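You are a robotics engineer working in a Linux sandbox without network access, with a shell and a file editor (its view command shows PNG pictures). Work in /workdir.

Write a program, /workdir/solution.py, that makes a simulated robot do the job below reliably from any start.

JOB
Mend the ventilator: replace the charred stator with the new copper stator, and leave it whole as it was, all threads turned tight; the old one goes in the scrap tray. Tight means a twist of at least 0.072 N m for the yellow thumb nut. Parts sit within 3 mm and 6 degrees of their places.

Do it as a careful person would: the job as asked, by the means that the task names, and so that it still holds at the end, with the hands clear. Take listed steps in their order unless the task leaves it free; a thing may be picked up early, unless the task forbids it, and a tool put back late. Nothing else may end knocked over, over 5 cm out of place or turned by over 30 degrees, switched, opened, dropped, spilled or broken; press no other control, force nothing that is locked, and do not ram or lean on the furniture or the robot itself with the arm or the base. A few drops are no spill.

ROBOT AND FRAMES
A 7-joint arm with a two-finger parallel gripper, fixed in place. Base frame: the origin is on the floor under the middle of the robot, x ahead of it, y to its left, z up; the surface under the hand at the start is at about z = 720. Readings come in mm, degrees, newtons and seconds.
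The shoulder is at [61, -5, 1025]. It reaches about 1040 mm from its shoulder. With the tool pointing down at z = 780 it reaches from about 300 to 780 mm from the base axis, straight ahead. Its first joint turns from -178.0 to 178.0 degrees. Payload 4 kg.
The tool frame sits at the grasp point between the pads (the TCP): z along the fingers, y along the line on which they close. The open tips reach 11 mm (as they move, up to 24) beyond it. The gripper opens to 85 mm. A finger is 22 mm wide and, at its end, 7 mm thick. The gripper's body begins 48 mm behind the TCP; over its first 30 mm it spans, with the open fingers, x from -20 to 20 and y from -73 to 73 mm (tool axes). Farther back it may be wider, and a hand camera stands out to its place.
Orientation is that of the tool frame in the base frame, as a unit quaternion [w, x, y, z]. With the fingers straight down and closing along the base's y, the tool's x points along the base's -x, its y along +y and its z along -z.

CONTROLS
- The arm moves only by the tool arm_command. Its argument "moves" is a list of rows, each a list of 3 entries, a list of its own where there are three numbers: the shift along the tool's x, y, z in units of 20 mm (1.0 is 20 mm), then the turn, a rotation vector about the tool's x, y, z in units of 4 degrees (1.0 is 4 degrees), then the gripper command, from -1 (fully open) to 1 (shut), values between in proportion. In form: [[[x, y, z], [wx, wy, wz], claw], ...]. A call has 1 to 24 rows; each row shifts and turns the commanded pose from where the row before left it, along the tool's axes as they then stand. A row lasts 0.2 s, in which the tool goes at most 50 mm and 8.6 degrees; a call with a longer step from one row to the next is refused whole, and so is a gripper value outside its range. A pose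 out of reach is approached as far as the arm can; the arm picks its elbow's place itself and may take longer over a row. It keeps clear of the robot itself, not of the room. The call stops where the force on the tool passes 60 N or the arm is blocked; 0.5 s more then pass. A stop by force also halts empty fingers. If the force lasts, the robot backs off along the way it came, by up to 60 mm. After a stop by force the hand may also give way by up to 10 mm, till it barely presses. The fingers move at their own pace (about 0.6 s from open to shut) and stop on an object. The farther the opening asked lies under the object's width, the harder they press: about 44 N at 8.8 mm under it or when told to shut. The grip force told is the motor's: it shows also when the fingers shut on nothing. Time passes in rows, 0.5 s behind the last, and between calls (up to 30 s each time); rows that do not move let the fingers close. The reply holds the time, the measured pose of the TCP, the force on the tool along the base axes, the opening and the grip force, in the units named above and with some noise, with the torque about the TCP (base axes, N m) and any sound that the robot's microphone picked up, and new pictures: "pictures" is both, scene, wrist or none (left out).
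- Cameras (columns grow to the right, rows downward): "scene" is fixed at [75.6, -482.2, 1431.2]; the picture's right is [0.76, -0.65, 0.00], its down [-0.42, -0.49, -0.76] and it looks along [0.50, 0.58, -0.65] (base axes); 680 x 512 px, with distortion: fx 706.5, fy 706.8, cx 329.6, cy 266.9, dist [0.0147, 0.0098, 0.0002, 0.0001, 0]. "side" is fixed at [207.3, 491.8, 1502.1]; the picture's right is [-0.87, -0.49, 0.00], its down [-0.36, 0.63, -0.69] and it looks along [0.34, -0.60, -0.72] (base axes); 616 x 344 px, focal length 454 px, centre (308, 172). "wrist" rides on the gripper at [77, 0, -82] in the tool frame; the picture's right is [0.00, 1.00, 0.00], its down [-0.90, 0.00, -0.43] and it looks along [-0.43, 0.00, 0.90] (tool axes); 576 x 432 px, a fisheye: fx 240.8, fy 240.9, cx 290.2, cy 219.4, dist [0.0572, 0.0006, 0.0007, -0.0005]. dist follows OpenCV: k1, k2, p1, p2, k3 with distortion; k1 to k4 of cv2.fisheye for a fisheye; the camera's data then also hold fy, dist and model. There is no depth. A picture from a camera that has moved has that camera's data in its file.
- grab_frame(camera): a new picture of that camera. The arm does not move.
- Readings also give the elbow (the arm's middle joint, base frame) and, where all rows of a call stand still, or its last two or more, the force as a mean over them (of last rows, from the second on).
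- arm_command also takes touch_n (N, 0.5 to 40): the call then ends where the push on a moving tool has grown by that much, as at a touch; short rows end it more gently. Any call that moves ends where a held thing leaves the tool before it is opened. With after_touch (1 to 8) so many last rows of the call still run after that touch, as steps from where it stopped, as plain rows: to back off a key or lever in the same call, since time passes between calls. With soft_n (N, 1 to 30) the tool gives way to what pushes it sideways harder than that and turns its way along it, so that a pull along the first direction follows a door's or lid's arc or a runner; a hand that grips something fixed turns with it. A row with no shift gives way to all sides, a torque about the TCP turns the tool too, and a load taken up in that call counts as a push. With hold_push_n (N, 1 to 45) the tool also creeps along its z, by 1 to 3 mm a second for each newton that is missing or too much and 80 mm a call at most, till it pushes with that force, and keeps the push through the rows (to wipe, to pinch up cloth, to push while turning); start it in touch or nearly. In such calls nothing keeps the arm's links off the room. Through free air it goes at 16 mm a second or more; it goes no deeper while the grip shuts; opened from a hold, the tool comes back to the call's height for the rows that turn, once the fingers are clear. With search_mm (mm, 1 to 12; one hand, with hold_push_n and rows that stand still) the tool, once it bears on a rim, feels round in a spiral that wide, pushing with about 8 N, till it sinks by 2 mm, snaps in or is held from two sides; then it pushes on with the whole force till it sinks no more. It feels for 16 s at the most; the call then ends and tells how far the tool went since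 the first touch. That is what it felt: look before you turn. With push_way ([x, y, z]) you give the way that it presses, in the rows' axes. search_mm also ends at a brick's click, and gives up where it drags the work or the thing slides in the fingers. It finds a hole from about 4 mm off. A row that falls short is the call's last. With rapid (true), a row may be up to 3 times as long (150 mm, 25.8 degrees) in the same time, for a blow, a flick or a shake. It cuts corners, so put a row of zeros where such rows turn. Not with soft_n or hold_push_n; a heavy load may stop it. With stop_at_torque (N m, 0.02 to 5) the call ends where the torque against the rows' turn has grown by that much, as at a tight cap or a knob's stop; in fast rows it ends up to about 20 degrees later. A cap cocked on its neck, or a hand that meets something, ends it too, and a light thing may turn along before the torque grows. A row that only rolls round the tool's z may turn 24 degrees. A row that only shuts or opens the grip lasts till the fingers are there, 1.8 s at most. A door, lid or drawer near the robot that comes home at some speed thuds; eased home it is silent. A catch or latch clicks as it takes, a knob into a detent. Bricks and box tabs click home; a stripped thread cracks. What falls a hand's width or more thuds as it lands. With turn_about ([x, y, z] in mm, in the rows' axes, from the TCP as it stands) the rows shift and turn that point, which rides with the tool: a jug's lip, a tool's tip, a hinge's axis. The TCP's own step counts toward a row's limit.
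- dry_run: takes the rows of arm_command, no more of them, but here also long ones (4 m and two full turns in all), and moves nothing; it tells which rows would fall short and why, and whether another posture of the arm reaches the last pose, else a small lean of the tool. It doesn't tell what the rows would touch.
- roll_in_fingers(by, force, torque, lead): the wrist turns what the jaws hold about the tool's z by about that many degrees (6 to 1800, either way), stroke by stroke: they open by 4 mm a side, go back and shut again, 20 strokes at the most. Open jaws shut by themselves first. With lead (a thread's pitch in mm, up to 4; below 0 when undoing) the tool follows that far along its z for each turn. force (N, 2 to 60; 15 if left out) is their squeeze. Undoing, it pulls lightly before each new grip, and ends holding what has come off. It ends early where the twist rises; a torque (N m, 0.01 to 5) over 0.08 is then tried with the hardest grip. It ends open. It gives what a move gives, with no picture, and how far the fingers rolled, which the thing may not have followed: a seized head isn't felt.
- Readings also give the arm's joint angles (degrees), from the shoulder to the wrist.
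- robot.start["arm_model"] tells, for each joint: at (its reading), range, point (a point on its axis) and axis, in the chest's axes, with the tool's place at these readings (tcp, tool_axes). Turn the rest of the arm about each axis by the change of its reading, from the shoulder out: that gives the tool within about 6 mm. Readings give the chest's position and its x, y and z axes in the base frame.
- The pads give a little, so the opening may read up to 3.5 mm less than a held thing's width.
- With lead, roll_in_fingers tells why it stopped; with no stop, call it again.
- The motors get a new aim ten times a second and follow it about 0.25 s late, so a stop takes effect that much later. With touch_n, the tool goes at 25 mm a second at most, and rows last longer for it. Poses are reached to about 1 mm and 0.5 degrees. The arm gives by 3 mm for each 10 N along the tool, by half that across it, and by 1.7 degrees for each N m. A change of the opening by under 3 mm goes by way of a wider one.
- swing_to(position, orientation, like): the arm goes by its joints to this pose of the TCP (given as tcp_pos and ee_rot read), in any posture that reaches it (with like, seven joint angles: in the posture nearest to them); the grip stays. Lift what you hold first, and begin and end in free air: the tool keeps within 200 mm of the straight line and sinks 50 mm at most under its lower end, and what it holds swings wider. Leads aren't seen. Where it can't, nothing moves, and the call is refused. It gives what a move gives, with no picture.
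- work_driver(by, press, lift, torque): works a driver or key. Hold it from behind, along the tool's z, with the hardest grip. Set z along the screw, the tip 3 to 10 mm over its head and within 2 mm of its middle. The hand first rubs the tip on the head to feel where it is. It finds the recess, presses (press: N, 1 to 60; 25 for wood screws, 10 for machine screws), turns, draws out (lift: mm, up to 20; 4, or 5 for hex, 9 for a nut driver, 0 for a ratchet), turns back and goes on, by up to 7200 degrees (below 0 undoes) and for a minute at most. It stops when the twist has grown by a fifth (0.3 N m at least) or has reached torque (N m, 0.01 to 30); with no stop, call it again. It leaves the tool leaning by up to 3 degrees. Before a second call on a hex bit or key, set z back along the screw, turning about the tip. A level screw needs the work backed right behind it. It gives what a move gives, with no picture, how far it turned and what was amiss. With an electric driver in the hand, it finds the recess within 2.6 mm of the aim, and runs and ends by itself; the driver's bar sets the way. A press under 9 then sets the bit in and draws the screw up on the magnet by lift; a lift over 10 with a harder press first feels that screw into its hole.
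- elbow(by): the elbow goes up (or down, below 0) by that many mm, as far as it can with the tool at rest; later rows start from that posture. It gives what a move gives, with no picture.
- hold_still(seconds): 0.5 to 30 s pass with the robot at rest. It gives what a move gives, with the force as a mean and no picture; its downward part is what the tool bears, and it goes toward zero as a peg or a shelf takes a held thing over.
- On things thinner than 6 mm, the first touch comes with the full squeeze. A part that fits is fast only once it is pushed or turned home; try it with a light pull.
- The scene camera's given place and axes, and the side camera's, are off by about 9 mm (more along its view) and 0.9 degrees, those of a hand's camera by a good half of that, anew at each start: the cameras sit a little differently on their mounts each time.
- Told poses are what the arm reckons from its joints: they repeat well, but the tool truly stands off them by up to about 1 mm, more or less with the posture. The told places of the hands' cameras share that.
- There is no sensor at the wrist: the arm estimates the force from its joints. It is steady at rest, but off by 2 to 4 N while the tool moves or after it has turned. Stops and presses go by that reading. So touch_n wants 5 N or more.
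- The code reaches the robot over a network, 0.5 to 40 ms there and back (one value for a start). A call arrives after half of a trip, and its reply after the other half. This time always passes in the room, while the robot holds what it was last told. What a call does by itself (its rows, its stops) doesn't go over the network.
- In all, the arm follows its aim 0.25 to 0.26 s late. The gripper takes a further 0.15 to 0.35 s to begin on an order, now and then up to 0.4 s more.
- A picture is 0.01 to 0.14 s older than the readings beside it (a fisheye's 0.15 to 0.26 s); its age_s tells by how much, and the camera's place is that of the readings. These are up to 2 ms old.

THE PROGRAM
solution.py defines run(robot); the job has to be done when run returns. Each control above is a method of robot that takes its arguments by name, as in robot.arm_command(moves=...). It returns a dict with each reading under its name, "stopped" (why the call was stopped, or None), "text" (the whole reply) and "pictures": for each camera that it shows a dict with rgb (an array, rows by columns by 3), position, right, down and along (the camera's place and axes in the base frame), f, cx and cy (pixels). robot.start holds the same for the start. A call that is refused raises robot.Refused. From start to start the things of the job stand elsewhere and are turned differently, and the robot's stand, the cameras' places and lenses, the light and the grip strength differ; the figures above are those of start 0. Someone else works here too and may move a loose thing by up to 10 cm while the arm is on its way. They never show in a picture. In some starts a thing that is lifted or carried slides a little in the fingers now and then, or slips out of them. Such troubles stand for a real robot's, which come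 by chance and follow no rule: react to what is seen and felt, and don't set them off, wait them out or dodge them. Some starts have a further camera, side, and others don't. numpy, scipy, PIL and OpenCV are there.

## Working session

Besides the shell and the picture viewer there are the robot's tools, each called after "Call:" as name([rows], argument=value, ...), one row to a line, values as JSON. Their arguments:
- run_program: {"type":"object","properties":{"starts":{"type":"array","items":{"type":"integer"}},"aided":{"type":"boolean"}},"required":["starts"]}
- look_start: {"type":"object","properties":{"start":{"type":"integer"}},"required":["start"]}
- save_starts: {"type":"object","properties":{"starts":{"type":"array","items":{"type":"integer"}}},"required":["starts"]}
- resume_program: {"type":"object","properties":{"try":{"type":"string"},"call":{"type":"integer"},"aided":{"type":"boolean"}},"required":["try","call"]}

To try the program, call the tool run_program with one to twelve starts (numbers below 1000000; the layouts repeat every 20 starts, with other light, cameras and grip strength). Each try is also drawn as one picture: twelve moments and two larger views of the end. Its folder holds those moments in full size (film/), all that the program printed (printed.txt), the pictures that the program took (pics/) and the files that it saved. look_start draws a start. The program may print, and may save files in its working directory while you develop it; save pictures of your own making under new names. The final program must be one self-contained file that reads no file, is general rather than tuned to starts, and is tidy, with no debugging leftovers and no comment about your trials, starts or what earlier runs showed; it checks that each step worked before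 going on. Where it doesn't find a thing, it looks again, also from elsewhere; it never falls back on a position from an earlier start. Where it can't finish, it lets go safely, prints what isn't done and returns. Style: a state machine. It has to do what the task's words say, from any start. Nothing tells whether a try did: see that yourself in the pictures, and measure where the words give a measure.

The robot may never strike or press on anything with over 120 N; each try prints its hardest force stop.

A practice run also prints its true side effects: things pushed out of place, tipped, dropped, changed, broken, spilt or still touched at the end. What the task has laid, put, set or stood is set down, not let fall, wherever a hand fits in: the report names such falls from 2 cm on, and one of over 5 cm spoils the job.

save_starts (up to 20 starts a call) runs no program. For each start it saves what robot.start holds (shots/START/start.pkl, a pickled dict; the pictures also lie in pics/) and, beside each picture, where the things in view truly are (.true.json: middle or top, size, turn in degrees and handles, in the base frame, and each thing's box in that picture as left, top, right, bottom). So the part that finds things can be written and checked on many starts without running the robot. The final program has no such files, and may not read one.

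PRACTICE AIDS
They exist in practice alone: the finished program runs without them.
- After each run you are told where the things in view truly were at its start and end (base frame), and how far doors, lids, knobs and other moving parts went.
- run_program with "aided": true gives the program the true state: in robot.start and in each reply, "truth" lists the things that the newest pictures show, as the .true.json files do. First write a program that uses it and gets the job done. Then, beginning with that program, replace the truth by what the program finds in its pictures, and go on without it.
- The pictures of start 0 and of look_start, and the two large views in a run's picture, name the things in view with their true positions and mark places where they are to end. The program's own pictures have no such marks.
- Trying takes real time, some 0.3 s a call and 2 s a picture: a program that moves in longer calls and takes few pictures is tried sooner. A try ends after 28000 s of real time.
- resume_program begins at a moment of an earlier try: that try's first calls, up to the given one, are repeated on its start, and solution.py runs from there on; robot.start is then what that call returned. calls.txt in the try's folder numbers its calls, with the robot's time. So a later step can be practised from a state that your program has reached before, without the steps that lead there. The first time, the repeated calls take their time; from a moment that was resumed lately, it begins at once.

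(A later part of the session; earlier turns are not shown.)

```bash
cd /workdir; cat src/shapes.py src/fit.py src/terrain.py
```

```text
# ---------------------------------------------------------------- shapes
# A shape maps points to (signed distance, paint) pairs. Its origin is the middle of its underside.


def between(value, low, high):
    return np.maximum(low - value, value - high)


def both(*distances):
    return np.maximum.reduce(distances)


def under_cone(r, z, outer, inner):
    """Distance to the cone through two (radius, height) points."""
    run, rise = outer[0] - inner[0], inner[1] - outer[1]
    return (rise * (r - outer[0]) + run * (z - outer[1])) / np.hypot(run, rise)


def cap_shape(x, y, z):
    r = np.hypot(x, y)
    return [(both(r - 11.5, 0.5 - z, under_cone(r, z, (11.5, 13.5), (8, 19)), under_cone(r, z, (8, 19), (0, 21)),
                  np.minimum(3.2 - r, 7 - z)), "white")]


def impeller_shape(x, y, z):
    """One blade points along the x axis."""
    r, angle = np.hypot(x, y), np.radians(wrap(np.degrees(np.arctan2(y, x)), 120))
    out, across = r * np.cos(angle), r * np.sin(angle)
    outline = np.abs(across) - 28.5 + np.maximum(0.63 * (44 - out), 0.4 * (out - 44))
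    blade = both(between(out, 10, 71.5), 0.85 * outline, 0.9 * (np.abs(z - 8 - 0.23 * across) - 1))
    return [(both(between(r, 3.3, 14.8), between(z, 0, 22)), "blue"), (blade, "blue")]


def collar_shape(x, y, z):
    return [(both(between(np.hypot(x, y), 4.5, 11.4), between(z, 0.9, 8)), "brown")]


def nut_shape(x, y, z):
    r = np.hypot(x, y)
    return [(both(r - 6.7, 1.3 - z, under_cone(r, z, (6.7, 13), (0, 15)), np.minimum(2.8 - r, 9 - z)), "yellow")]


def bridge_shape(x, y, z):
    """The arms lie along the x axis."""
    r, x, y = np.hypot(x, y), np.abs(x), np.abs(y)
    return [(both(between(r, 5.7, 11), between(z, 10.5, 26)), "steel"),
            (both(between(r, 3.9, 5.7), between(z, 10.5, 26)), "brass"),
            (both(between(x, 8, 23.5), y - 7, between(z, 10.3, 14.3)), "steel"),
            (both(between(x, 20.5, 23.5), y - 3.5, between(z, 0, 14.3)), "steel"),
            (both(between(x, 22.5, 27), y - 3.5, between(z, 0, 4)), "steel"),
            (both(between(np.hypot(x - STUD_RADIUS, y), 3.3, 6.7), between(z, 0, 4)), "steel")]


def rotor_shape(x, y, z):
    r = np.hypot(x, y)
    return [(both(r - radius, between(z, low, high)), "steel")
            for radius, low, high in ((13.9, 12.5, 44), (4, 0, 78), (3, 0, 104))]


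def stator_shape(x, y, z, core="steel", coil="copper"):
    """The holes for the studs lie on the x axis, which is a diagonal of the square."""
    u, v, r = np.abs(x + y) * 0.7071, np.abs(x - y) * 0.7071, np.hypot(x, y)
    far, near = np.maximum(u, v), np.minimum(u, v)
    hole, layers = np.hypot(np.abs(x) - STUD_RADIUS, y) - 3.2, between(z, 7.7, 30.3)
    return [(both(far - 29, (u + v) * 0.7071 - 37.8, 15 - r, -hole, layers), core), (both(hole, layers), "shadow"),
            (both(between(far, 17, 23.3), near - 8, between(z, 1.5, 36.5)), coil)]


def charred_shape(x, y, z):
    return stator_shape(x, y, z, "soot", "soot")


def rest_shape(x, y, z):
    return [(both(between(np.hypot(x, y), 4.7, 24), between(z, 0, 22)), "wood")]


def tray_shape(x, y, z):
    out = np.hypot(np.maximum(np.abs(x) - 48, 0), np.maximum(np.abs(y) - 48, 0)) - 12.7 + 0.1 * (27 - z)
    return [(both(out, between(z, 0, 27), np.minimum(-1.5 - out, z - 4)), "red")]


def frame_shape(x, y, z):
    """The fan's base, posts and studs, roughly."""
    r = np.hypot(x, y)
    return [(both(r - radius, between(z, 0, height)), "steel")
            for radius, height in ((88, 8), (72, PLATE_HEIGHT), (37, 80))]


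@dataclass(frozen=True)
class Kind:
    """What a thing looks like, and how it is handled. Heights are those of its underside."""
    shape: object
    radius: float
    height: float
    period: int  # the turn after which it looks the same; 0 if it is round
    paint: str  # the colour by which it is spotted from afar
    seat: float = 0.0  # above the table when it is fitted
    entry: float = 0.0  # above the table when it is just off its shaft or studs
    grip: float = 0.0  # under the TCP when it is held
    width: float = 0.0  # between the pads
    holds: tuple = tuple(range(0, 360, 15))  # the hand's yaws that suit it, against its own
    sides: tuple = ()  # the turns about its axis with which it can lie on its side
    flank: float = 0.0  # how far along its axis it is taken when it lies so
    girth: float = 0.0  # between the pads then, if that is not its width
    flips: bool = False  # whether it can lie upside down, and looks different then
    socket: bool = False  # whether a hole tells its underside from its top


STUD_RADIUS, PLATE_HEIGHT, REST_SEAT, TRAY_FLOOR = 32.4, 26.0, 13.0, 4.0
NUT = Kind(nut_shape, 7, 15, 0, "yellow", 72, 80, 31, 13.3, sides=(0,), flank=12, flips=True, socket=True)
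STATOR = Kind(stator_shape, 40, 38, 180, "copper", 38, 73, 32, 58, (45, 135, 225, 315), (45, 135), 19)
KINDS = {
    "cap": Kind(cap_shape, 12, 21, 0, "white", 126, 132, 27, 22.5, sides=(0,), flank=12, flips=True, socket=True),
    "impeller": Kind(impeller_shape, 74, 22, 120, "blue", 104, 132, 38, 29, flips=True),
    "collar": Kind(collar_shape, 12, 8, 0, "brown", 94, 132, 25.5, 23.5),
    "nut 1": NUT,
    "nut 2": NUT,
    "bridge": Kind(bridge_shape, 40, 26, 180, "steel", 68, 121, 40.5, 21, (22.5, 157.5, 202.5, 337.5),
                   sides=(-7.6, 7.6), flank=28.5, flips=True),
    "rotor": Kind(rotor_shape, 14, 105, 0, "steel", 27, 80, 103, 6, sides=(0,), flank=28, girth=28),
    "old stator": replace(STATOR, shape=charred_shape, paint="soot"),
    "new stator": STATOR,
    "rest": Kind(rest_shape, 24, 22, 0, "wood"),
    "tray": Kind(tray_shape, 82, 28, 90, "red"),
    "frame": Kind(frame_shape, 88, 80, 0, "steel"),
}


def distance_to(kind, points):
    return np.minimum.reduce([distance for distance, _ in kind.shape(*points.T)])


def normals(kind, points):
    slope = np.stack([distance_to(kind, points + d) - distance_to(kind, points - d) for d in 0.06 * np.eye(3)], -1)
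    return slope / (np.linalg.norm(slope, axis=1, keepdims=True) + 1e-9)


@functools.cache
def cloud(kind):
    """Points all over a shape's surface."""
    step = np.clip(kind.radius / 12, 1.5, 4)
    span = np.arange(-kind.radius - 2, kind.radius + 2, step)
    grid = np.stack(np.meshgrid(span, span, np.arange(-1, kind.height + 2, step)), -1).reshape(-1, 3)
    near = grid[np.abs(distance_to(kind, grid)) < step / 2]
    return near - distance_to(kind, near)[:, None] * normals(kind, near)


# ---------------------------------------------------------------- fitting shapes to pictures


@dataclass
class Pose:
    axes: np.ndarray
    origin: np.ndarray
    score: float = 0.0

    @property
    def yaw(self):
        return heading(self.axes[:, 0])

    @property
    def tilt(self):
        return np.degrees(np.arccos(np.clip(self.axes[2, 2], -1, 1)))

    @property
    def toppled(self):
        return self.tilt > 20

    def points(self, local):
        return self.origin + np.asarray(local, float) @ self.axes.T

    def raised(self, rise):
        return Pose(self.axes, self.origin + rise * Z)


def trace(kind, eye, rays, nearest, farthest):
    """Marches rays to a shape; gives depth, normal and paint ("" for a miss) for each."""
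    flat = rays.reshape(-1, 3)
    depth, hit, live = np.full(len(flat), nearest), np.zeros(len(flat), bool), np.arange(len(flat))
    for _ in range(70):
        gap = distance_to(kind, eye + flat[live] * depth[live, None])
        depth[live] += gap
        hit[live[gap < 0.04]] = True
        live = live[(gap >= 0.04) & (depth[live] < farthest)]
    spots = eye + flat[hit] * depth[hit, None]
    distances, names = zip(*kind.shape(*spots.T))
    normal, paint = np.zeros_like(flat), np.full(len(flat), "", "U8")
    normal[hit] = normals(kind, spots)
    paint[hit] = np.array(names)[np.argmin(distances, axis=0)]
    depth[~hit] = 1e3
    return depth.reshape(rays.shape[:2]), normal.reshape(rays.shape), paint.reshape(rays.shape[:2])


class Sketch:
    """The edges and painted faces that a shape shows to a view, kept as points on the shape."""

    def __init__(self, view, kind, pose, detail=140):
        self.view = view
        hull = pose.points([spin(angle) @ [1.05 * kind.radius, 0, z]
                            for angle in range(0, 360, 30) for z in (0, kind.height)])
        corners, ranges = view.pixels(hull), np.linalg.norm(hull - view.pos, axis=1)
        low, high = np.clip(corners.min(0) - 3, -40, 620), np.clip(corners.max(0) + 3, -40, 620)
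        step = max(0.3, np.sqrt(np.prod(np.maximum(high - low, 1))) / detail)
        pixels = np.stack(np.meshgrid(*(np.arange(a, max(b, a + 4 * step), step) for a, b in zip(low, high))), -1)
        eye, rays = (view.pos - pose.origin) @ pose.axes, view.rays(pixels) @ pose.axes
        nearest = max(5.0, ranges.min() - kind.radius - kind.height / 2)
        depth, normal, paint = trace(kind, eye, rays, nearest, ranges.max() + 2)
        solid, spots = paint != "", eye + rays * depth[..., None]

        layers = np.dstack([1.5 * solid, normal, depth * solid / 25] + [paint == name for name in set(paint[solid])])
        down, right = np.gradient(smooth(layers, 1.2), axis=(0, 1))
        across = np.arctan2(2 * (down * right).sum(2), (right * right - down * down).sum(2))
        points, angles = [], []
        for one, other in ((np.s_[1:], np.s_[:-1]), (np.s_[:, 1:], np.s_[:, :-1])):
            gap = spots[one] - spots[other]
            ledge = np.minimum(np.abs((gap * normal[one]).sum(2)), np.abs((gap * normal[other]).sum(2))) > 1.5
            crease = (normal[one] * normal[other]).sum(2) < 0.85
            edge = (paint[one] != paint[other]) | (solid[one] & (crease | ledge))
            points.append(eye + (rays[one] + rays[other])[edge] / 2 * np.minimum(depth[one], depth[other])[edge, None])
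            angles.append(across[one][edge])
        points, angles = np.concatenate(points), np.concatenate(angles)
        shown = view.shows(pose.points(points))
        keep = self.pick(shown, 4 * detail)
        self.edge_points, self.edge_angles = points[keep], angles[keep]
        self.cover = shown.sum() / max(len(shown), 20)

        keep = self.pick(view.shows(pose.points(spots[solid])), 2 * detail)
        points, names = spots[solid][keep], paint[solid][keep]
        lit = np.clip(normal[solid][keep] @ pose.axes[2], 0.15, 1)
        self.faces = [(name, points[names == name], lit[names == name] / np.sqrt((names == name).sum()))
                      for name in set(names)]

    @staticmethod
    def pick(wanted, count):
        return np.random.default_rng(0).permutation(np.flatnonzero(wanted))[:count]

    def score(self, axes, origins, sigma):
        """How well edges and paints agree with the picture, from 0 to 1, at one origin or an array of them."""
        origins = np.asarray(origins)[..., None, :]
        if self.cover < 0.1 or not self.faces:
            return np.zeros(origins.shape[:-2])
        pixels = self.view.pixels(origins + self.edge_points @ axes.T)
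        xx, xy, yy = np.moveaxis(sample(self.view.edges(sigma), pixels), -1, 0)
        aligned = (xx - yy) * np.cos(self.edge_angles) + 2 * xy * np.sin(self.edge_angles)
        strength = np.sqrt(xx + yy + 1e-8)
        edges = (aligned / (strength * (strength + 0.12))).mean(-1)
        paints = sum(sample(self.view.paint(name), self.view.pixels(origins + points @ axes.T)) @ weights
                     for name, points, weights in self.faces) / sum(weights.sum() for *_, weights in self.faces)
        return edges * (0.4 + 0.6 * paints) + 0.15 * paints


def joint_score(sketches, axes, origins, sigma):
    covers = [sketch.cover for sketch in sketches]
    return sum(s.cover * s.score(axes, origins, sigma) for s in sketches) / max(sum(covers), 0.5)


def scan(views, kind, poses, shifts, reach):
    """Slides each pose over a grid spanned by the shifts; gives the two best places for each, best first."""
    span = np.arange(-reach, reach + 0.1, 2.0)
    offsets = np.array(list(itertools.product(span, repeat=len(shifts)))) @ np.array(shifts)
    found = []
    for pose in poses:
        scores = joint_score([Sketch(view, kind, pose, 45) for view in views], pose.axes, pose.origin + offsets, 2.0)
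        for _ in range(2):
            found.append(Pose(pose.axes, pose.origin + offsets[scores.argmax()], scores.max()))
            scores[np.linalg.norm(offsets - offsets[scores.argmax()], axis=1) < 5] = -1
    return sorted(found, key=lambda pose: -pose.score)


def refine(views, kind, pose, shifts, turns=(), sigmas=(1.6, 0.9)):
    """Polishes a pose by shifts along, and turns about, the given directions."""
    count, middle = len(shifts) + len(turns), kind.height / 2 * Z
    degrees_per_mm = np.degrees(1 / max(kind.radius, kind.height / 2))

    def moved(steps):
        turn = sum((step * degrees_per_mm * axis for step, axis in zip(steps[len(shifts):], turns)), np.zeros(3))
        axes = Rotation.from_rotvec(turn, degrees=True).as_matrix() @ pose.axes
        return axes, pose.points(middle) - axes @ middle + steps[:len(shifts)] @ np.reshape(shifts, (-1, 3))

    for sigma in sigmas:
        sketches = [Sketch(view, kind, pose) for view in views]
        simplex = np.vstack([np.zeros(count), 0.6 * sigma * np.eye(count)])
        best = minimize(lambda steps: -joint_score(sketches, *moved(steps), sigma), simplex[0], method="Nelder-Mead",
                        options={"initial_simplex": simplex, "xatol": 0.04, "fatol": 2e-4, "maxfev": 80 * count})
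        pose = Pose(*moved(best.x), -float(best.fun))
    return pose


def resting(kind, axes, place):
    """The pose in which a thing with these axes lies on a surface, its bulk over the place."""
    points = cloud(kind) @ axes.T
    return Pose(axes, place - np.r_[points[:, :2].mean(0), points[:, 2].min() if axes[2, 2] < 0.9 else 0])


def bulk(kind, pose):
    return pose.points(cloud(kind).mean(0))


def footing(kind, pose):
    """The place on which a thing lies."""
    return np.r_[bulk(kind, pose)[:2], pose.points(cloud(kind))[:, 2].min() if pose.toppled else pose.origin[2]]


def ways_to_lie(kind, toppled):
    """The axes with which a thing can rest on a flat surface."""
    ways = [spin(yaw) for yaw in range(0, kind.period or 1, 15)]
    if toppled:
        ways += [way @ turned(X, 180) for way in ways if kind.flips]
        ways += [spin(yaw) @ turned(X, 90) @ spin(side) for yaw in range(0, 360, 15) for side in kind.sides]
    return ways


def best_fit(views, kind, poses, shifts, reach):
    """The best match to be had by shifting one of the poses and turning it about the upright."""
    guesses = scan(views[:1], kind, poses, shifts, reach)[:4]
    fits = [refine(views, kind, guess, shifts, yawing(kind, guess))
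            for guess in guesses if guess.score >= min(0.6 * guesses[0].score, guesses[0].score)]
    return max(fits, key=lambda pose: pose.score)


def yawing(kind, pose):
    return [Z] if kind.period or 5 < pose.tilt < 175 else []


def spill(view, kind, pose):
    """How much of a thing's colour lies just outside the outline of a pose."""
    pixels, outside = view.pixels(pose.points(cloud(kind))), np.ones(view.blind.shape, np.uint8)
    columns, rows = np.int32(pixels.round().clip(0, np.array(outside.shape[::-1]) - 1)).T
    outside[rows, columns] = 0
    gap, scale = cv2.distanceTransform(outside, cv2.DIST_L2, 5), view.focal[0] / np.linalg.norm(pose.origin - view.pos)
    inner = 1 + max(kind.radius / 15, 0.7) * scale
    halo = (gap > inner) & (gap < inner + 1 + kind.radius / 6 * scale)
    return view.paint(kind.paint)[halo].sum() / max(halo.sum(), 1)


def socket_shows(views, pose):
    """From -1 to 1: whether the views that face a pose's underside show a dark hole in it."""
    ring, votes = np.array([spin(angle)[:, 0] for angle in range(0, 360, 45)]), []
    for view in views:
        sight = view.pos - pose.origin
        if sight @ pose.axes[:, 2] < -0.35 * np.linalg.norm(sight):
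            rim, middle = (sample(view.soft, view.pixels(pose.points(radius * ring + Z)))[:, 0] for radius in (4.5, 1))
            votes.append(np.clip((np.median(rim) - middle.min()) / 0.3 - 1, -0.6, 1))
    return np.clip(sum(votes), -1, 1)


def judged(views, kind, pose):
    """The pose with a stricter score, for a thing that lies by itself."""
    bonus = 0.12 * socket_shows(views, pose) if kind.socket else 0
    return replace(pose, score=pose.score + bonus - 0.6 * np.mean([spill(view, kind, pose) for view in views]))


def loose_fit(views, kind, ways, place, reach, tries):
    """The best match for a thing that lies by itself near a place, in one of some ways."""
    def polished(guess):
        return judged(views, kind, refine(views, kind, guess, [X, Y], yawing(kind, guess)))

    guesses = []
    for guess in scan(views, kind, [resting(kind, axes, place) for axes in ways], [X, Y], reach):
        if len(guesses) < tries and not any(guess.axes is other.axes for other in guesses):
            guesses.append(guess)
    fits = [polished(guess) for guess in guesses]
    if kind.socket and len(ways) > 1:
        best = max(fits, key=lambda pose: pose.score)
        place = np.r_[bulk(kind, best)[:2], place[2]]
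        fits += [polished(resting(kind, axes, place)) for axes in (best.axes @ turned(Y, 180), *ways[:2])]
    return max(fits, key=lambda pose: pose.score)


def spot(views, kind, ground, ways):
    """Looks for a thing over a grid of ground points (NaN where it cannot be); gives its likeliest pose."""
    valid = np.isfinite(ground[..., 2])
    spots = np.nan_to_num(ground) + min(kind.height * 0.7, 22) * Z
    shown = [view.shows(spots) & valid for view in views]
    seen = sum(sample(view.paint(kind.paint), view.pixels(spots)) * where for view, where in zip(views, shown))
    size = 0.6 * kind.radius / (ground[1, 0, 0] - ground[0, 0, 0])
    density = smooth(seen / np.maximum(sum(shown), 1), max(size, 1))
    peaks = np.argwhere(valid & (density == cv2.dilate(density, np.ones((7, 7)))) & (density > 0.02))
    best = Pose(np.eye(3), spots[0, 0])
    for peak in sorted(map(tuple, peaks), key=lambda peak: -density[peak])[:5]:
        near = sorted((view for view, where in zip(views, shown) if where[peak]),
                      key=lambda view: np.linalg.norm(view.pos - ground[peak]))[:3]
        if near and best.score < 0.45:
            best = max(best, loose_fit(near, kind, ways, ground[peak], 14, 3), key=lambda pose: pose.score)
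    return best


# ---------------------------------------------------------------- what stands on the table


def widen(image, cells):
    return cv2.dilate(np.float32(image), cv2.getStructuringElement(cv2.MORPH_ELLIPSE, (2 * cells + 1,) * 2))


@functools.cache
def hand_cloud(width):
    """Points all over the hand, its camera and the wrist, in tool axes."""
    half, tips = width / 2, tip_reach(width)
    boxes = [((-11, half, -25), (11, half + 8, tips)), ((-13, half + 4, -50), (13, min(half + 26, 73), tips - 24)),
             ((-20, 0, -80), (20, 73, -38)), ((40, 0, -120), (103, 26, -57))]
    points = [point for box in boxes
              for point in itertools.product(*(np.linspace(a, b, int((b - a) / 12) + 2) for a, b in zip(*box)))]
    points += [(radius * np.cos(angle), radius * np.sin(angle), z) for angle in np.linspace(0, np.pi, 12)
               for radius, z in [(30, -78)] + [(47, z) for z in range(-78, -360, -15)]]
    return np.concatenate([points, np.array(points) * [1, -1, 1]])


class Terrain:
    """A map of the table: where the pictures last showed it bare, and how high things stand on it."""
    CELL = 5.0

    def __init__(self, centre):
        self.level = centre[2]
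        self.grid = ground_grid(centre, 500, self.CELL, self.level)
        self.misses = np.full(self.grid.shape[:2], 2)  # pictures in a row that did not show the cell bare
        self.ever_bare = np.zeros(self.misses.shape, bool)

    def cells(self, points):
        index = np.rint((points[..., :2] - self.grid[0, 0, :2]) / self.CELL).astype(int).clip(0, len(self.grid) - 1)
        return index[..., 0], index[..., 1]

    def update(self, view):
        shown = view.shows(self.grid) & (apart(self.grid, view.pos) < 1.5 * (view.pos[2] - self.level))
        bare = sample(np.float32(view.table), view.pixels(self.grid)) > 0.5
        self.misses[shown] = np.where(bare, 0, self.misses + 1)[shown]
        self.ever_bare |= shown & bare

    def vacate(self, points):
        self.misses[widen(self.relief([points]), 3) > 0] = 0

    def confined(self, view, area):
        """The view, blind where it does not look towards an area of the table."""
        view = copy.copy(view)
        pixels = np.stack(np.meshgrid(*map(np.arange, view.blind.shape[::-1])), -1)
        view.blind = np.where(area[self.cells(view.on_level(pixels, self.level))], view.blind, np.uint8(255))
        return view

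    def top(self):
        """The cells within the table's outline."""
        solid = cv2.morphologyEx(np.uint8(self.ever_bare), cv2.MORPH_OPEN, np.ones((5, 5)))
        outlines = cv2.findContours(solid, cv2.RETR_EXTERNAL, cv2.CHAIN_APPROX_SIMPLE)[0]
        if not outlines:
            raise Setback("the table is not in sight")
        corners = cv2.boxPoints(cv2.minAreaRect(max(outlines, key=cv2.contourArea)))
        return cv2.fillConvexPoly(np.zeros_like(solid), np.int32(corners.round()), 1) > 0

    def relief(self, clouds):
        relief = np.zeros(self.misses.shape, np.float32)
        for points in clouds:
            np.maximum.at(relief, self.cells(points), points[:, 2] - self.level)
        return relief

    def strangers(self, clouds):
        """The heights of what the clouds do not explain. Anything large is taken for a leaning, tall sheet."""
        blocked = (self.misses >= 2) & (widen(self.relief(clouds), 3) == 0)
        blocked = cv2.morphologyEx(np.uint8(blocked), cv2.MORPH_OPEN, np.ones((2, 2)))
        core = (cv2.blur(np.float32(blocked), (31, 31)) > 0.8) & self.top()
        filled = cv2.morphologyEx(blocked, cv2.MORPH_CLOSE, np.ones((9, 9)))
        large = cv2.dilate(np.uint8(core), np.ones((27, 27))) * filled > 0
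        rows = np.arange(len(large))[:, None]
        depth = (rows - np.maximum.accumulate(np.where(large, 0, rows), axis=0)) * self.CELL
        return np.where(large, np.minimum(30 + 2.8 * depth, 280), 40.0 * blocked) * self.top()

    def floor(self, heights, hand, body):
        """The lowest height of the TCP at which a body that moves with the hand clears everything."""
        points = body @ hand.axes.T
        return self.level + (heights[self.cells(hand.pos + points)] - points[:, 2]).max()
```

```bash
cd /workdir; cat src/bench.py
```

```text
# ---------------------------------------------------------------- looking and moving over the table

TABLE_HEIGHT = 720.0  # roughly; it is measured by touch
SEEN, SPOTTED, CERTAIN = 0.22, 0.2, 0.36  # scores: where a thing is expected; the stricter one, and beyond doubt
HOVER = 45.0  # above a grasp, for the last look
CRUISE = 125.0  # above the table, for the lowest point of hand and load on longer ways
HANDY_YAW = 135.0  # against the arm's bearing
LOOKOUTS = [(0, -130, 90), (0, 290, 90), (-20, 0, 180), (40, -300, 240), (110, 200, 150), (110, -150, 180)]


def likeliest(poses):
    """The first pose that is beyond doubt, or else the best."""
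    found = []
    for pose in poses:
        if pose.score > CERTAIN:
            return pose
        found.append(pose)
    return max(found, key=lambda pose: pose.score)


class Bench:
    """What is known to stand on the table, and how the hand looks at it and moves over it."""

    def __init__(self, robot):
        self.arm, self.mount, self.terrain = Arm(robot), np.zeros(6), None
        self.poses = {}  # where each thing that is not in the hand was last seen
        self.lost = {}  # the last known pose of each thing that is no longer there
        self.shaken = set()  # the things that may lie any way up, until they have been inspected
        self.seats = {}  # where each part belongs on the ventilator
        self.load = self.held = None  # the part in the hand, and its pose in tool axes

    # What is known

    @property
    def centre(self):
        return self.poses["frame"].origin

    def carried(self):
        return Pose(self.arm.axes @ self.held.axes, self.arm.pos + self.arm.axes @ self.held.origin)

    def in_tool_axes(self, pose):
        return Pose(self.arm.axes.T @ pose.axes, self.arm.axes.T @ (pose.origin - self.arm.pos))

    def take(self, name):
        self.terrain.vacate(self.poses[name].points(cloud(KINDS[name])))
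        self.load, self.held = name, self.in_tool_axes(self.poses.pop(name))
        self.arm.gripped = self.arm.width

    def put(self, pose):
        self.poses[self.load] = pose
        self.load, self.arm.gripped = None, 0.0

    def lose(self, name):
        self.lost[name] = self.poses.pop(name)
        self.shaken.add(name)

    def clouds(self, *skip):
        poses = {**self.poses, self.load: self.carried()} if self.load else self.poses
        return [pose.points(cloud(KINDS[name])) for name, pose in poses.items() if name not in skip]

    def heights(self, *skip):
        return np.maximum(self.terrain.strangers(self.clouds(self.load)),
                          self.terrain.relief(self.clouds(self.load, *skip)))

    def on_spindle(self, name, pose):
        """Whether a part is upright on its shaft or studs, at whatever height."""
        return name in self.seats and not pose.toppled and apart(pose.origin, self.seats[name].origin) < 3

    def whereabouts(self, name):
        pose = self.poses[name]
        if self.on_spindle(name, pose):
            seat, period = self.seats[name], 90 if "stator" in name else KINDS[name].period
            askew = period and abs(wrap(pose.yaw - seat.yaw, period)) > 6
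            return "astray" if askew or abs(pose.origin[2] - seat.origin[2]) > 3.5 else "ventilator"
        if pose.toppled:
            return "astray"
        return next((home for home, near in (("rest", 5), ("tray", 25))
                     if home in self.poses and apart(pose.origin, self.poses[home].origin) < near), "table")

    # Moving

    def body(self, width):
        """Points all over the hand and its load, in tool axes."""
        if self.load:
            return np.concatenate([hand_cloud(round(self.arm.gripped)), self.held.points(cloud(KINDS[self.load]))])
        return hand_cloud(round(width))

    def cleared(self, hand):
        """The pose, raised until it is clear of everything and lowered into reach."""
        floor = self.terrain.floor(widen(self.heights(), 2), hand, self.body(hand.width))
        return hand.at_height(min(max(hand.pos[2], floor + 6), self.arm.ceiling(hand)))

    def route(self, goal):
        """The way up, across and down to a pose; round tall things if the straight way leads over them."""
        arm, start, heights, body = self.arm, self.arm.aim, widen(self.heights(), 3), self.body(goal.width)
        detours, routes = [[]], []
        if apart(start.pos, goal.pos) > 60:
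            early, late = (replace(hand, pos=hand.pos - 120 * spin(arm.bearing(hand.pos))[:, 0])
                           for hand in (start, goal))
            detours += [[early], [late], [early, late]]
        for detour in detours:
            path = [start]
            for corner in (*detour, goal):
                count = int(max(apart(corner.pos, path[-1].pos) / 35, abs(corner.yaw - path[-1].yaw) / 7,
                                abs(corner.pitch - path[-1].pitch) / 7)) + 1
                path += [path[-1].towards(corner, (index + 1) / count) for index in range(count)]
            floors = np.array([self.terrain.floor(heights, hand, body) + 6 for hand in path])
            ceilings = np.array([arm.ceiling(hand) for hand in path])
            cruise = self.terrain.level + CRUISE - (body @ goal.axes.T)[:, 2].min() if len(detours) > 1 else 0
            levels = np.minimum(np.maximum([hand.pos[2] for hand in path], max(floors.max(), cruise)), ceilings)
            routes.append((35 * len(path) + 4 * floors.max() + 100 * (floors - levels).clip(0).max(),
                           [hand.at_height(z) for hand, z in zip(path, levels)]))
        return [*min(routes, key=lambda route: route[0])[1], goal]

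    def travel(self, goal):
        arm = self.arm
        arm.raise_elbow()
        path = self.route(goal)
        if not self.load and goal.width != arm.aim.width:
            arm.move(path[0])
            arm.aim = replace(arm.aim, width=goal.width)
        arm.move(*path)

    def hand_at(self, point, offset, yaw, pitch=0.0, width=0.0):
        """The hand that has a point at an offset (tool axes) from its TCP."""
        middle = self.arm.bearing(point) + 180
        return Hand(point - attitude(yaw, pitch) @ offset, middle + wrap(yaw - middle), pitch, min(width, 85.0))

    def awkwardness(self, hand, maps):
        """Grows as the wrist leaves its handy yaw, and steeply as the fingers or the camera lack room."""
        turn = hand.yaw - self.arm.bearing(hand.pos)
        lacks = [self.terrain.floor(heights, hand, hand_cloud(round(hand.width))) - hand.pos[2] for heights in maps]
        strain = abs(abs(turn - 180) - 90) if hand.pitch > 30 else abs(turn - HANDY_YAW)
        return (strain + np.clip(lacks, 0, 30) @ [60, 6]
                + 1000 * (not 25 < turn < 310) + 5000 * (self.arm.ceiling(hand) < hand.pos[2]))

    def room_maps(self, *skip):
        heights = self.heights(*skip)
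        return widen(heights, 1), widen(heights, 4)

    def in_reach(self, hand):
        return abs(hand.pitch) < 10 or self.arm.can_follow(self.route(hand))

    def first_in_reach(self, hands):
        refused = []
        for hand in hands:
            if not any(apart(hand.pos, other.pos) < 50 and abs(hand.yaw - other.yaw) < 20 for other in refused):
                if self.in_reach(hand):
                    return hand
                refused.append(hand)
        raise Setback("there is no room for it within reach")

    def handiest(self, hands, *skip):
        maps = self.room_maps(*skip)
        return self.first_in_reach(sorted(hands, key=lambda hand: self.awkwardness(hand, maps)))

    def stack(self):
        return [name for name, pose in self.poses.items() if name == "frame" or self.on_spindle(name, pose)]

    def free_places(self, radius, hands_at):
        """The hands that hands_at offers for bare places on the table, the best first."""
        terrain, maps = self.terrain, self.room_maps()
        gap, inland = (cv2.distanceTransform(np.uint8(area), cv2.DIST_L2, 5) * terrain.CELL
                       for area in (maps[0] == 0, terrain.top()))
        reach = apart(terrain.grid, self.arm.shoulder)
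        cramped = sum(lack.clip(0) for lack in (radius + 20 - gap, radius + 35 - inland, 310 - reach, reach - 640))
        costs = (apart(terrain.grid, self.centre) + 2 * (130 - inland).clip(0) + 3 * (radius + 45 - gap).clip(0)
                 + 30 * cramped)
        free = (gap > radius - 2) & (inland > radius / 2 + 15) & (reach > 260) & (reach < 700)
        free[1::2] = free[:, 1::2] = False
        offers, serial = [], itertools.count()
        for cost, place in [*sorted(zip(costs[free], terrain.grid[free]), key=lambda pair: pair[0]), (np.inf, None)]:
            while offers and offers[0][0] <= cost:
                yield heapq.heappop(offers)[-1]
            for hand in hands_at(place) if cost < np.inf else ():
                heapq.heappush(offers, (cost + self.awkwardness(hand, maps), next(serial), hand))

    # Looking

    def look(self):
        view = View(self.arm.picture(), (self.arm.pos, self.arm.axes, self.arm.width), self.mount)
        if self.terrain:
            self.terrain.update(view.without(self.clouds()))
        return view

    def overlook(self, place, turn, height, lead=50):
        """A pose from which the camera sees a place past the fingers and their load; the less lead, the more aslant."""
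        hand = self.hand_at(place, lead * X, self.arm.bearing(place) + turn, width=85)
        return self.cleared(hand.at_height(self.terrain.level + height))

    def lookout(self, x, y, yaw):
        hand = Hand(self.centre + [x, y, 250], yaw, width=85.0)
        return hand.at_height(min(hand.pos[2], self.arm.ceiling(hand)))

    def unhidden(self, name, views, guess):
        """The views, blind where something stands higher than a thing."""
        top = guess.points(cloud(KINDS[name]))[:, 2].max()
        above = [other[other[:, 2] > top + 1] for other in self.clouds(name, "frame")]
        return [view.without(other for other in above if len(other)) for view in views]

    def recognise(self, name, views, guess):
        """The pose near a guess that fits the views best."""
        kind, views = KINDS[name], self.unhidden(name, views, guess)
        if self.on_spindle(name, guess):
            seat, reach = self.seats[name], (kind.entry - kind.seat) // 2 + 6
            poses = [Pose(axes @ seat.axes, seat.origin + (reach - 6) * Z) for axes in ways_to_lie(kind, False)]
            return best_fit(views, kind, poses, [Z], reach)
        poses = [guess] if guess.tilt > 5 else [resting(kind, axes, footing(kind, guess))
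                                                for axes in ways_to_lie(kind, False)]
        return best_fit(views, kind, poses, [X, Y], 8)

    def inspect(self, name):
        """Finds out from views all round it which way up a thing lies, and whether it leans on something."""
        kind, place = KINDS[name], footing(KINDS[name], self.poses[name])
        views = [self.look_from(self.overlook(place, turn, 85, -30)) for turn in (285, 205, 125, 45)]
        views = self.unhidden(name, views, self.poses[name])
        lying = loose_fit(views, kind, ways_to_lie(kind, True), place, 12, 8)
        leaning = judged(views, kind, refine(views, kind, lying, [X, Y, Z], [X, Y, Z], (2.5, 1.6, 0.9)))
        self.poses[name] = leaning if leaning.score > lying.score + 0.05 else lying
        self.shaken.discard(name)
        if self.poses[name].score < SPOTTED:
            self.lose(name)

    def sightings(self, name, views, near, reach):
        """The likeliest pose of a thing within reach of a point, for each place where it could rest."""
        kind, terrain = KINDS[name], self.terrain
        if name in self.seats and name in self.lost and apart(self.lost[name].origin, self.centre) < 80:
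            yield self.recognise(name, views, self.seats[name])
        area = terrain.top() & (widen(terrain.strangers(self.clouds(self.load)) > 45, 4) == 0)
        views = [terrain.confined(view, area) for view in views]
        area &= apart(terrain.grid, near) < reach
        floors = [(None, 0.0, area)]
        if name == "rotor":
            floors.append(("rest", REST_SEAT, area))
        if name in self.lost and kind.seat:
            floors += [(support, rise, area & (apart(terrain.grid, self.poses[support].origin) < radius))
                       for support, rise, radius in (("frame", PLATE_HEIGHT, 72), ("tray", TRAY_FLOOR, 55))
                       if support in self.poses]
        for support, rise, cells in floors:
            ground = terrain.grid + rise * Z
            ground[~cells, 2] = np.nan
            others = self.clouds(support)
            ways = ways_to_lie(kind, name in self.shaken and support != "rest")
            yield spot([view.without(others) for view in views], kind, ground, ways)

    def pick_out(self, name, views, near, reach=np.inf):
        """Notes where a thing is, if the views show it."""
        best = likeliest(self.sightings(name, views, near, reach))
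        if best.score > SPOTTED:
            self.poses[name] = best
            self.lost.pop(name, None)
        return name in self.poses

    def look_from(self, hand):
        self.travel(hand)
        return self.look()

    def search(self, name):
        """Looks for a thing: round the place where it was, then all over the table."""
        views = []
        if name in self.lost:
            place = self.lost[name].origin
            views = [self.look_from(self.overlook(place, turn, 200)) for turn in (240, 160, 80)]
            if self.pick_out(name, views, place, 170):
                return
        for lookouts in (LOOKOUTS[:3], LOOKOUTS[3:]):
            views += [self.look_from(self.cleared(self.lookout(*lookout))) for lookout in lookouts]
            if self.pick_out(name, views, self.centre):
                return
        raise Setback(f"the {name} is nowhere to be seen")

    def find(self, name, viewpoint):
        """Takes a thing's pose from a close look, at the viewpoint that suits where it turns out to be."""
        seen = False
        for _ in range(8):
            if name not in self.poses:
                self.search(name)
            if name in self.shaken and KINDS[name].sides and not self.on_spindle(name, self.poses[name]):
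                self.inspect(name)
                continue
            hand, aim = viewpoint(), self.arm.aim
            if np.linalg.norm(hand.pos - aim.pos) > 8 or abs(hand.yaw - aim.yaw) + abs(hand.pitch - aim.pitch) > 10:
                self.travel(hand)
            elif seen:
                return
            pose = self.recognise(name, [self.look()], self.poses[name])
            if pose.score < SEEN:
                self.lose(name)
            elif seen and apart(pose.origin, self.poses[name].origin) < 3:
                self.poses[name] = pose
                return
            else:
                self.poses[name] = pose
            seen = name in self.poses
        raise Setback(f"the {name} is not where it seems to be")

    # Getting to know the table

    def set_up(self, impeller, level):
        """Starts the map afresh from the impeller's pose."""
        centre = np.r_[impeller.origin[:2], level]
        self.terrain = Terrain(centre)
        self.seats = {name: Pose(impeller.axes, centre + KINDS[name].seat * Z)
                      for name in ("cap", "impeller", "collar", "rotor")}
        self.poses = {"frame": Pose(np.eye(3), centre), **self.seats}

    def sight_impeller(self):
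        kind = KINDS["impeller"]
        places = [np.array([x, y, TABLE_HEIGHT + 330]) for x, y in ((430, 0), (480, 200), (480, -200))]
        self.arm.swing(places[0])

        def sighting(place):
            self.arm.move(Hand(place, 90.0))
            ground = ground_grid(place + 100 * X, 400, 5, TABLE_HEIGHT + kind.seat)
            return spot([self.look()], kind, ground, ways_to_lie(kind, False))

        pose = likeliest(map(sighting, places))
        if pose.score < SPOTTED:
            raise Setback("the ventilator is nowhere to be seen")
        return pose

    def survey(self):
        """Measures the table, calibrates the hand camera, and finds the ventilator and all that the job needs."""
        arm, self.mount, self.terrain = self.arm, np.zeros(6), None
        impeller = self.sight_impeller()
        self.set_up(impeller, TABLE_HEIGHT)
        views = []
        for lookout in LOOKOUTS[:3]:
            arm.move(self.lookout(*lookout))
            views.append(self.look())

        hand = self.first_in_reach(self.free_places(45, lambda place: [self.hand_at(place, 70 * Z, 180)]))
        self.travel(hand)
        if not arm.touch_down(TABLE_HEIGHT + tip_reach(0) - 25, 5):
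            raise Setback("the table is not where it should be")
        level = arm.pos[2] - tip_reach(0)
        arm.to_height(level + 70)
        views += [self.look_from(self.cleared(replace(hand, yaw=yaw, width=85.0))) for yaw in (255, 180, 105)]

        self.mount = calibrate(views, self.centre, level)
        for view in views:
            view.remount(self.mount)
        impeller = Pose(impeller.axes, impeller.origin + (level - TABLE_HEIGHT) * Z)
        impeller = best_fit(views[2::-1], KINDS["impeller"], [impeller], [X, Y], 20)
        if impeller.score < SEEN:
            raise Setback("the impeller does not show clearly")
        self.set_up(impeller, level)
        for view in views:
            self.terrain.update(view.without(self.clouds()))
        for name in ("tray", "rest", "new stator"):
            if not self.pick_out(name, views, self.centre):
                self.search(name)

    def gauge(self):
        """Takes the ventilator's axis and the line of its studs from the bridge and the two nuts."""
        bridge, nut, bearing = KINDS["bridge"], KINDS["nut 1"], self.arm.bearing(self.centre)
        views = [self.look_from(self.cleared(self.hand_at(self.centre, 165 * Z, bearing + yaw, width=60)))
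                 for yaw in (200, 90, HANDY_YAW)]
        poses = [Pose(axes, self.centre + bridge.seat * Z) for axes in ways_to_lie(bridge, False)]
        arm_way = best_fit(views, bridge, poses, [X, Y], 2).axes[:, 0]
        nuts = [best_fit(views, nut, [Pose(np.eye(3), self.centre + nut.seat * Z + side * STUD_RADIUS * arm_way)],
                         [X, Y], 4) for side in (1, -1)]
        line, middle = nuts[0].origin - nuts[1].origin, (nuts[0].origin + nuts[1].origin) / 2
        if (min(pose.score for pose in nuts) < SEEN or apart(middle, self.centre) > 3
                or abs(np.linalg.norm(line) - 2 * STUD_RADIUS) > 2):
            raise Setback("the nuts do not show clearly")
        self.centre[:2] = middle[:2]
        for seat in self.seats.values():
            seat.origin[:2] = middle[:2]
        for name, side in (("nut 1", 1), ("nut 2", -1), ("bridge", 0), ("old stator", 0), ("new stator", 0)):
            axes = spin(heading(line))
            self.seats[name] = Pose(axes, self.centre + axes @ [side * STUD_RADIUS, 0, KINDS[name].seat])
            self.poses.setdefault(name, self.seats[name])
```

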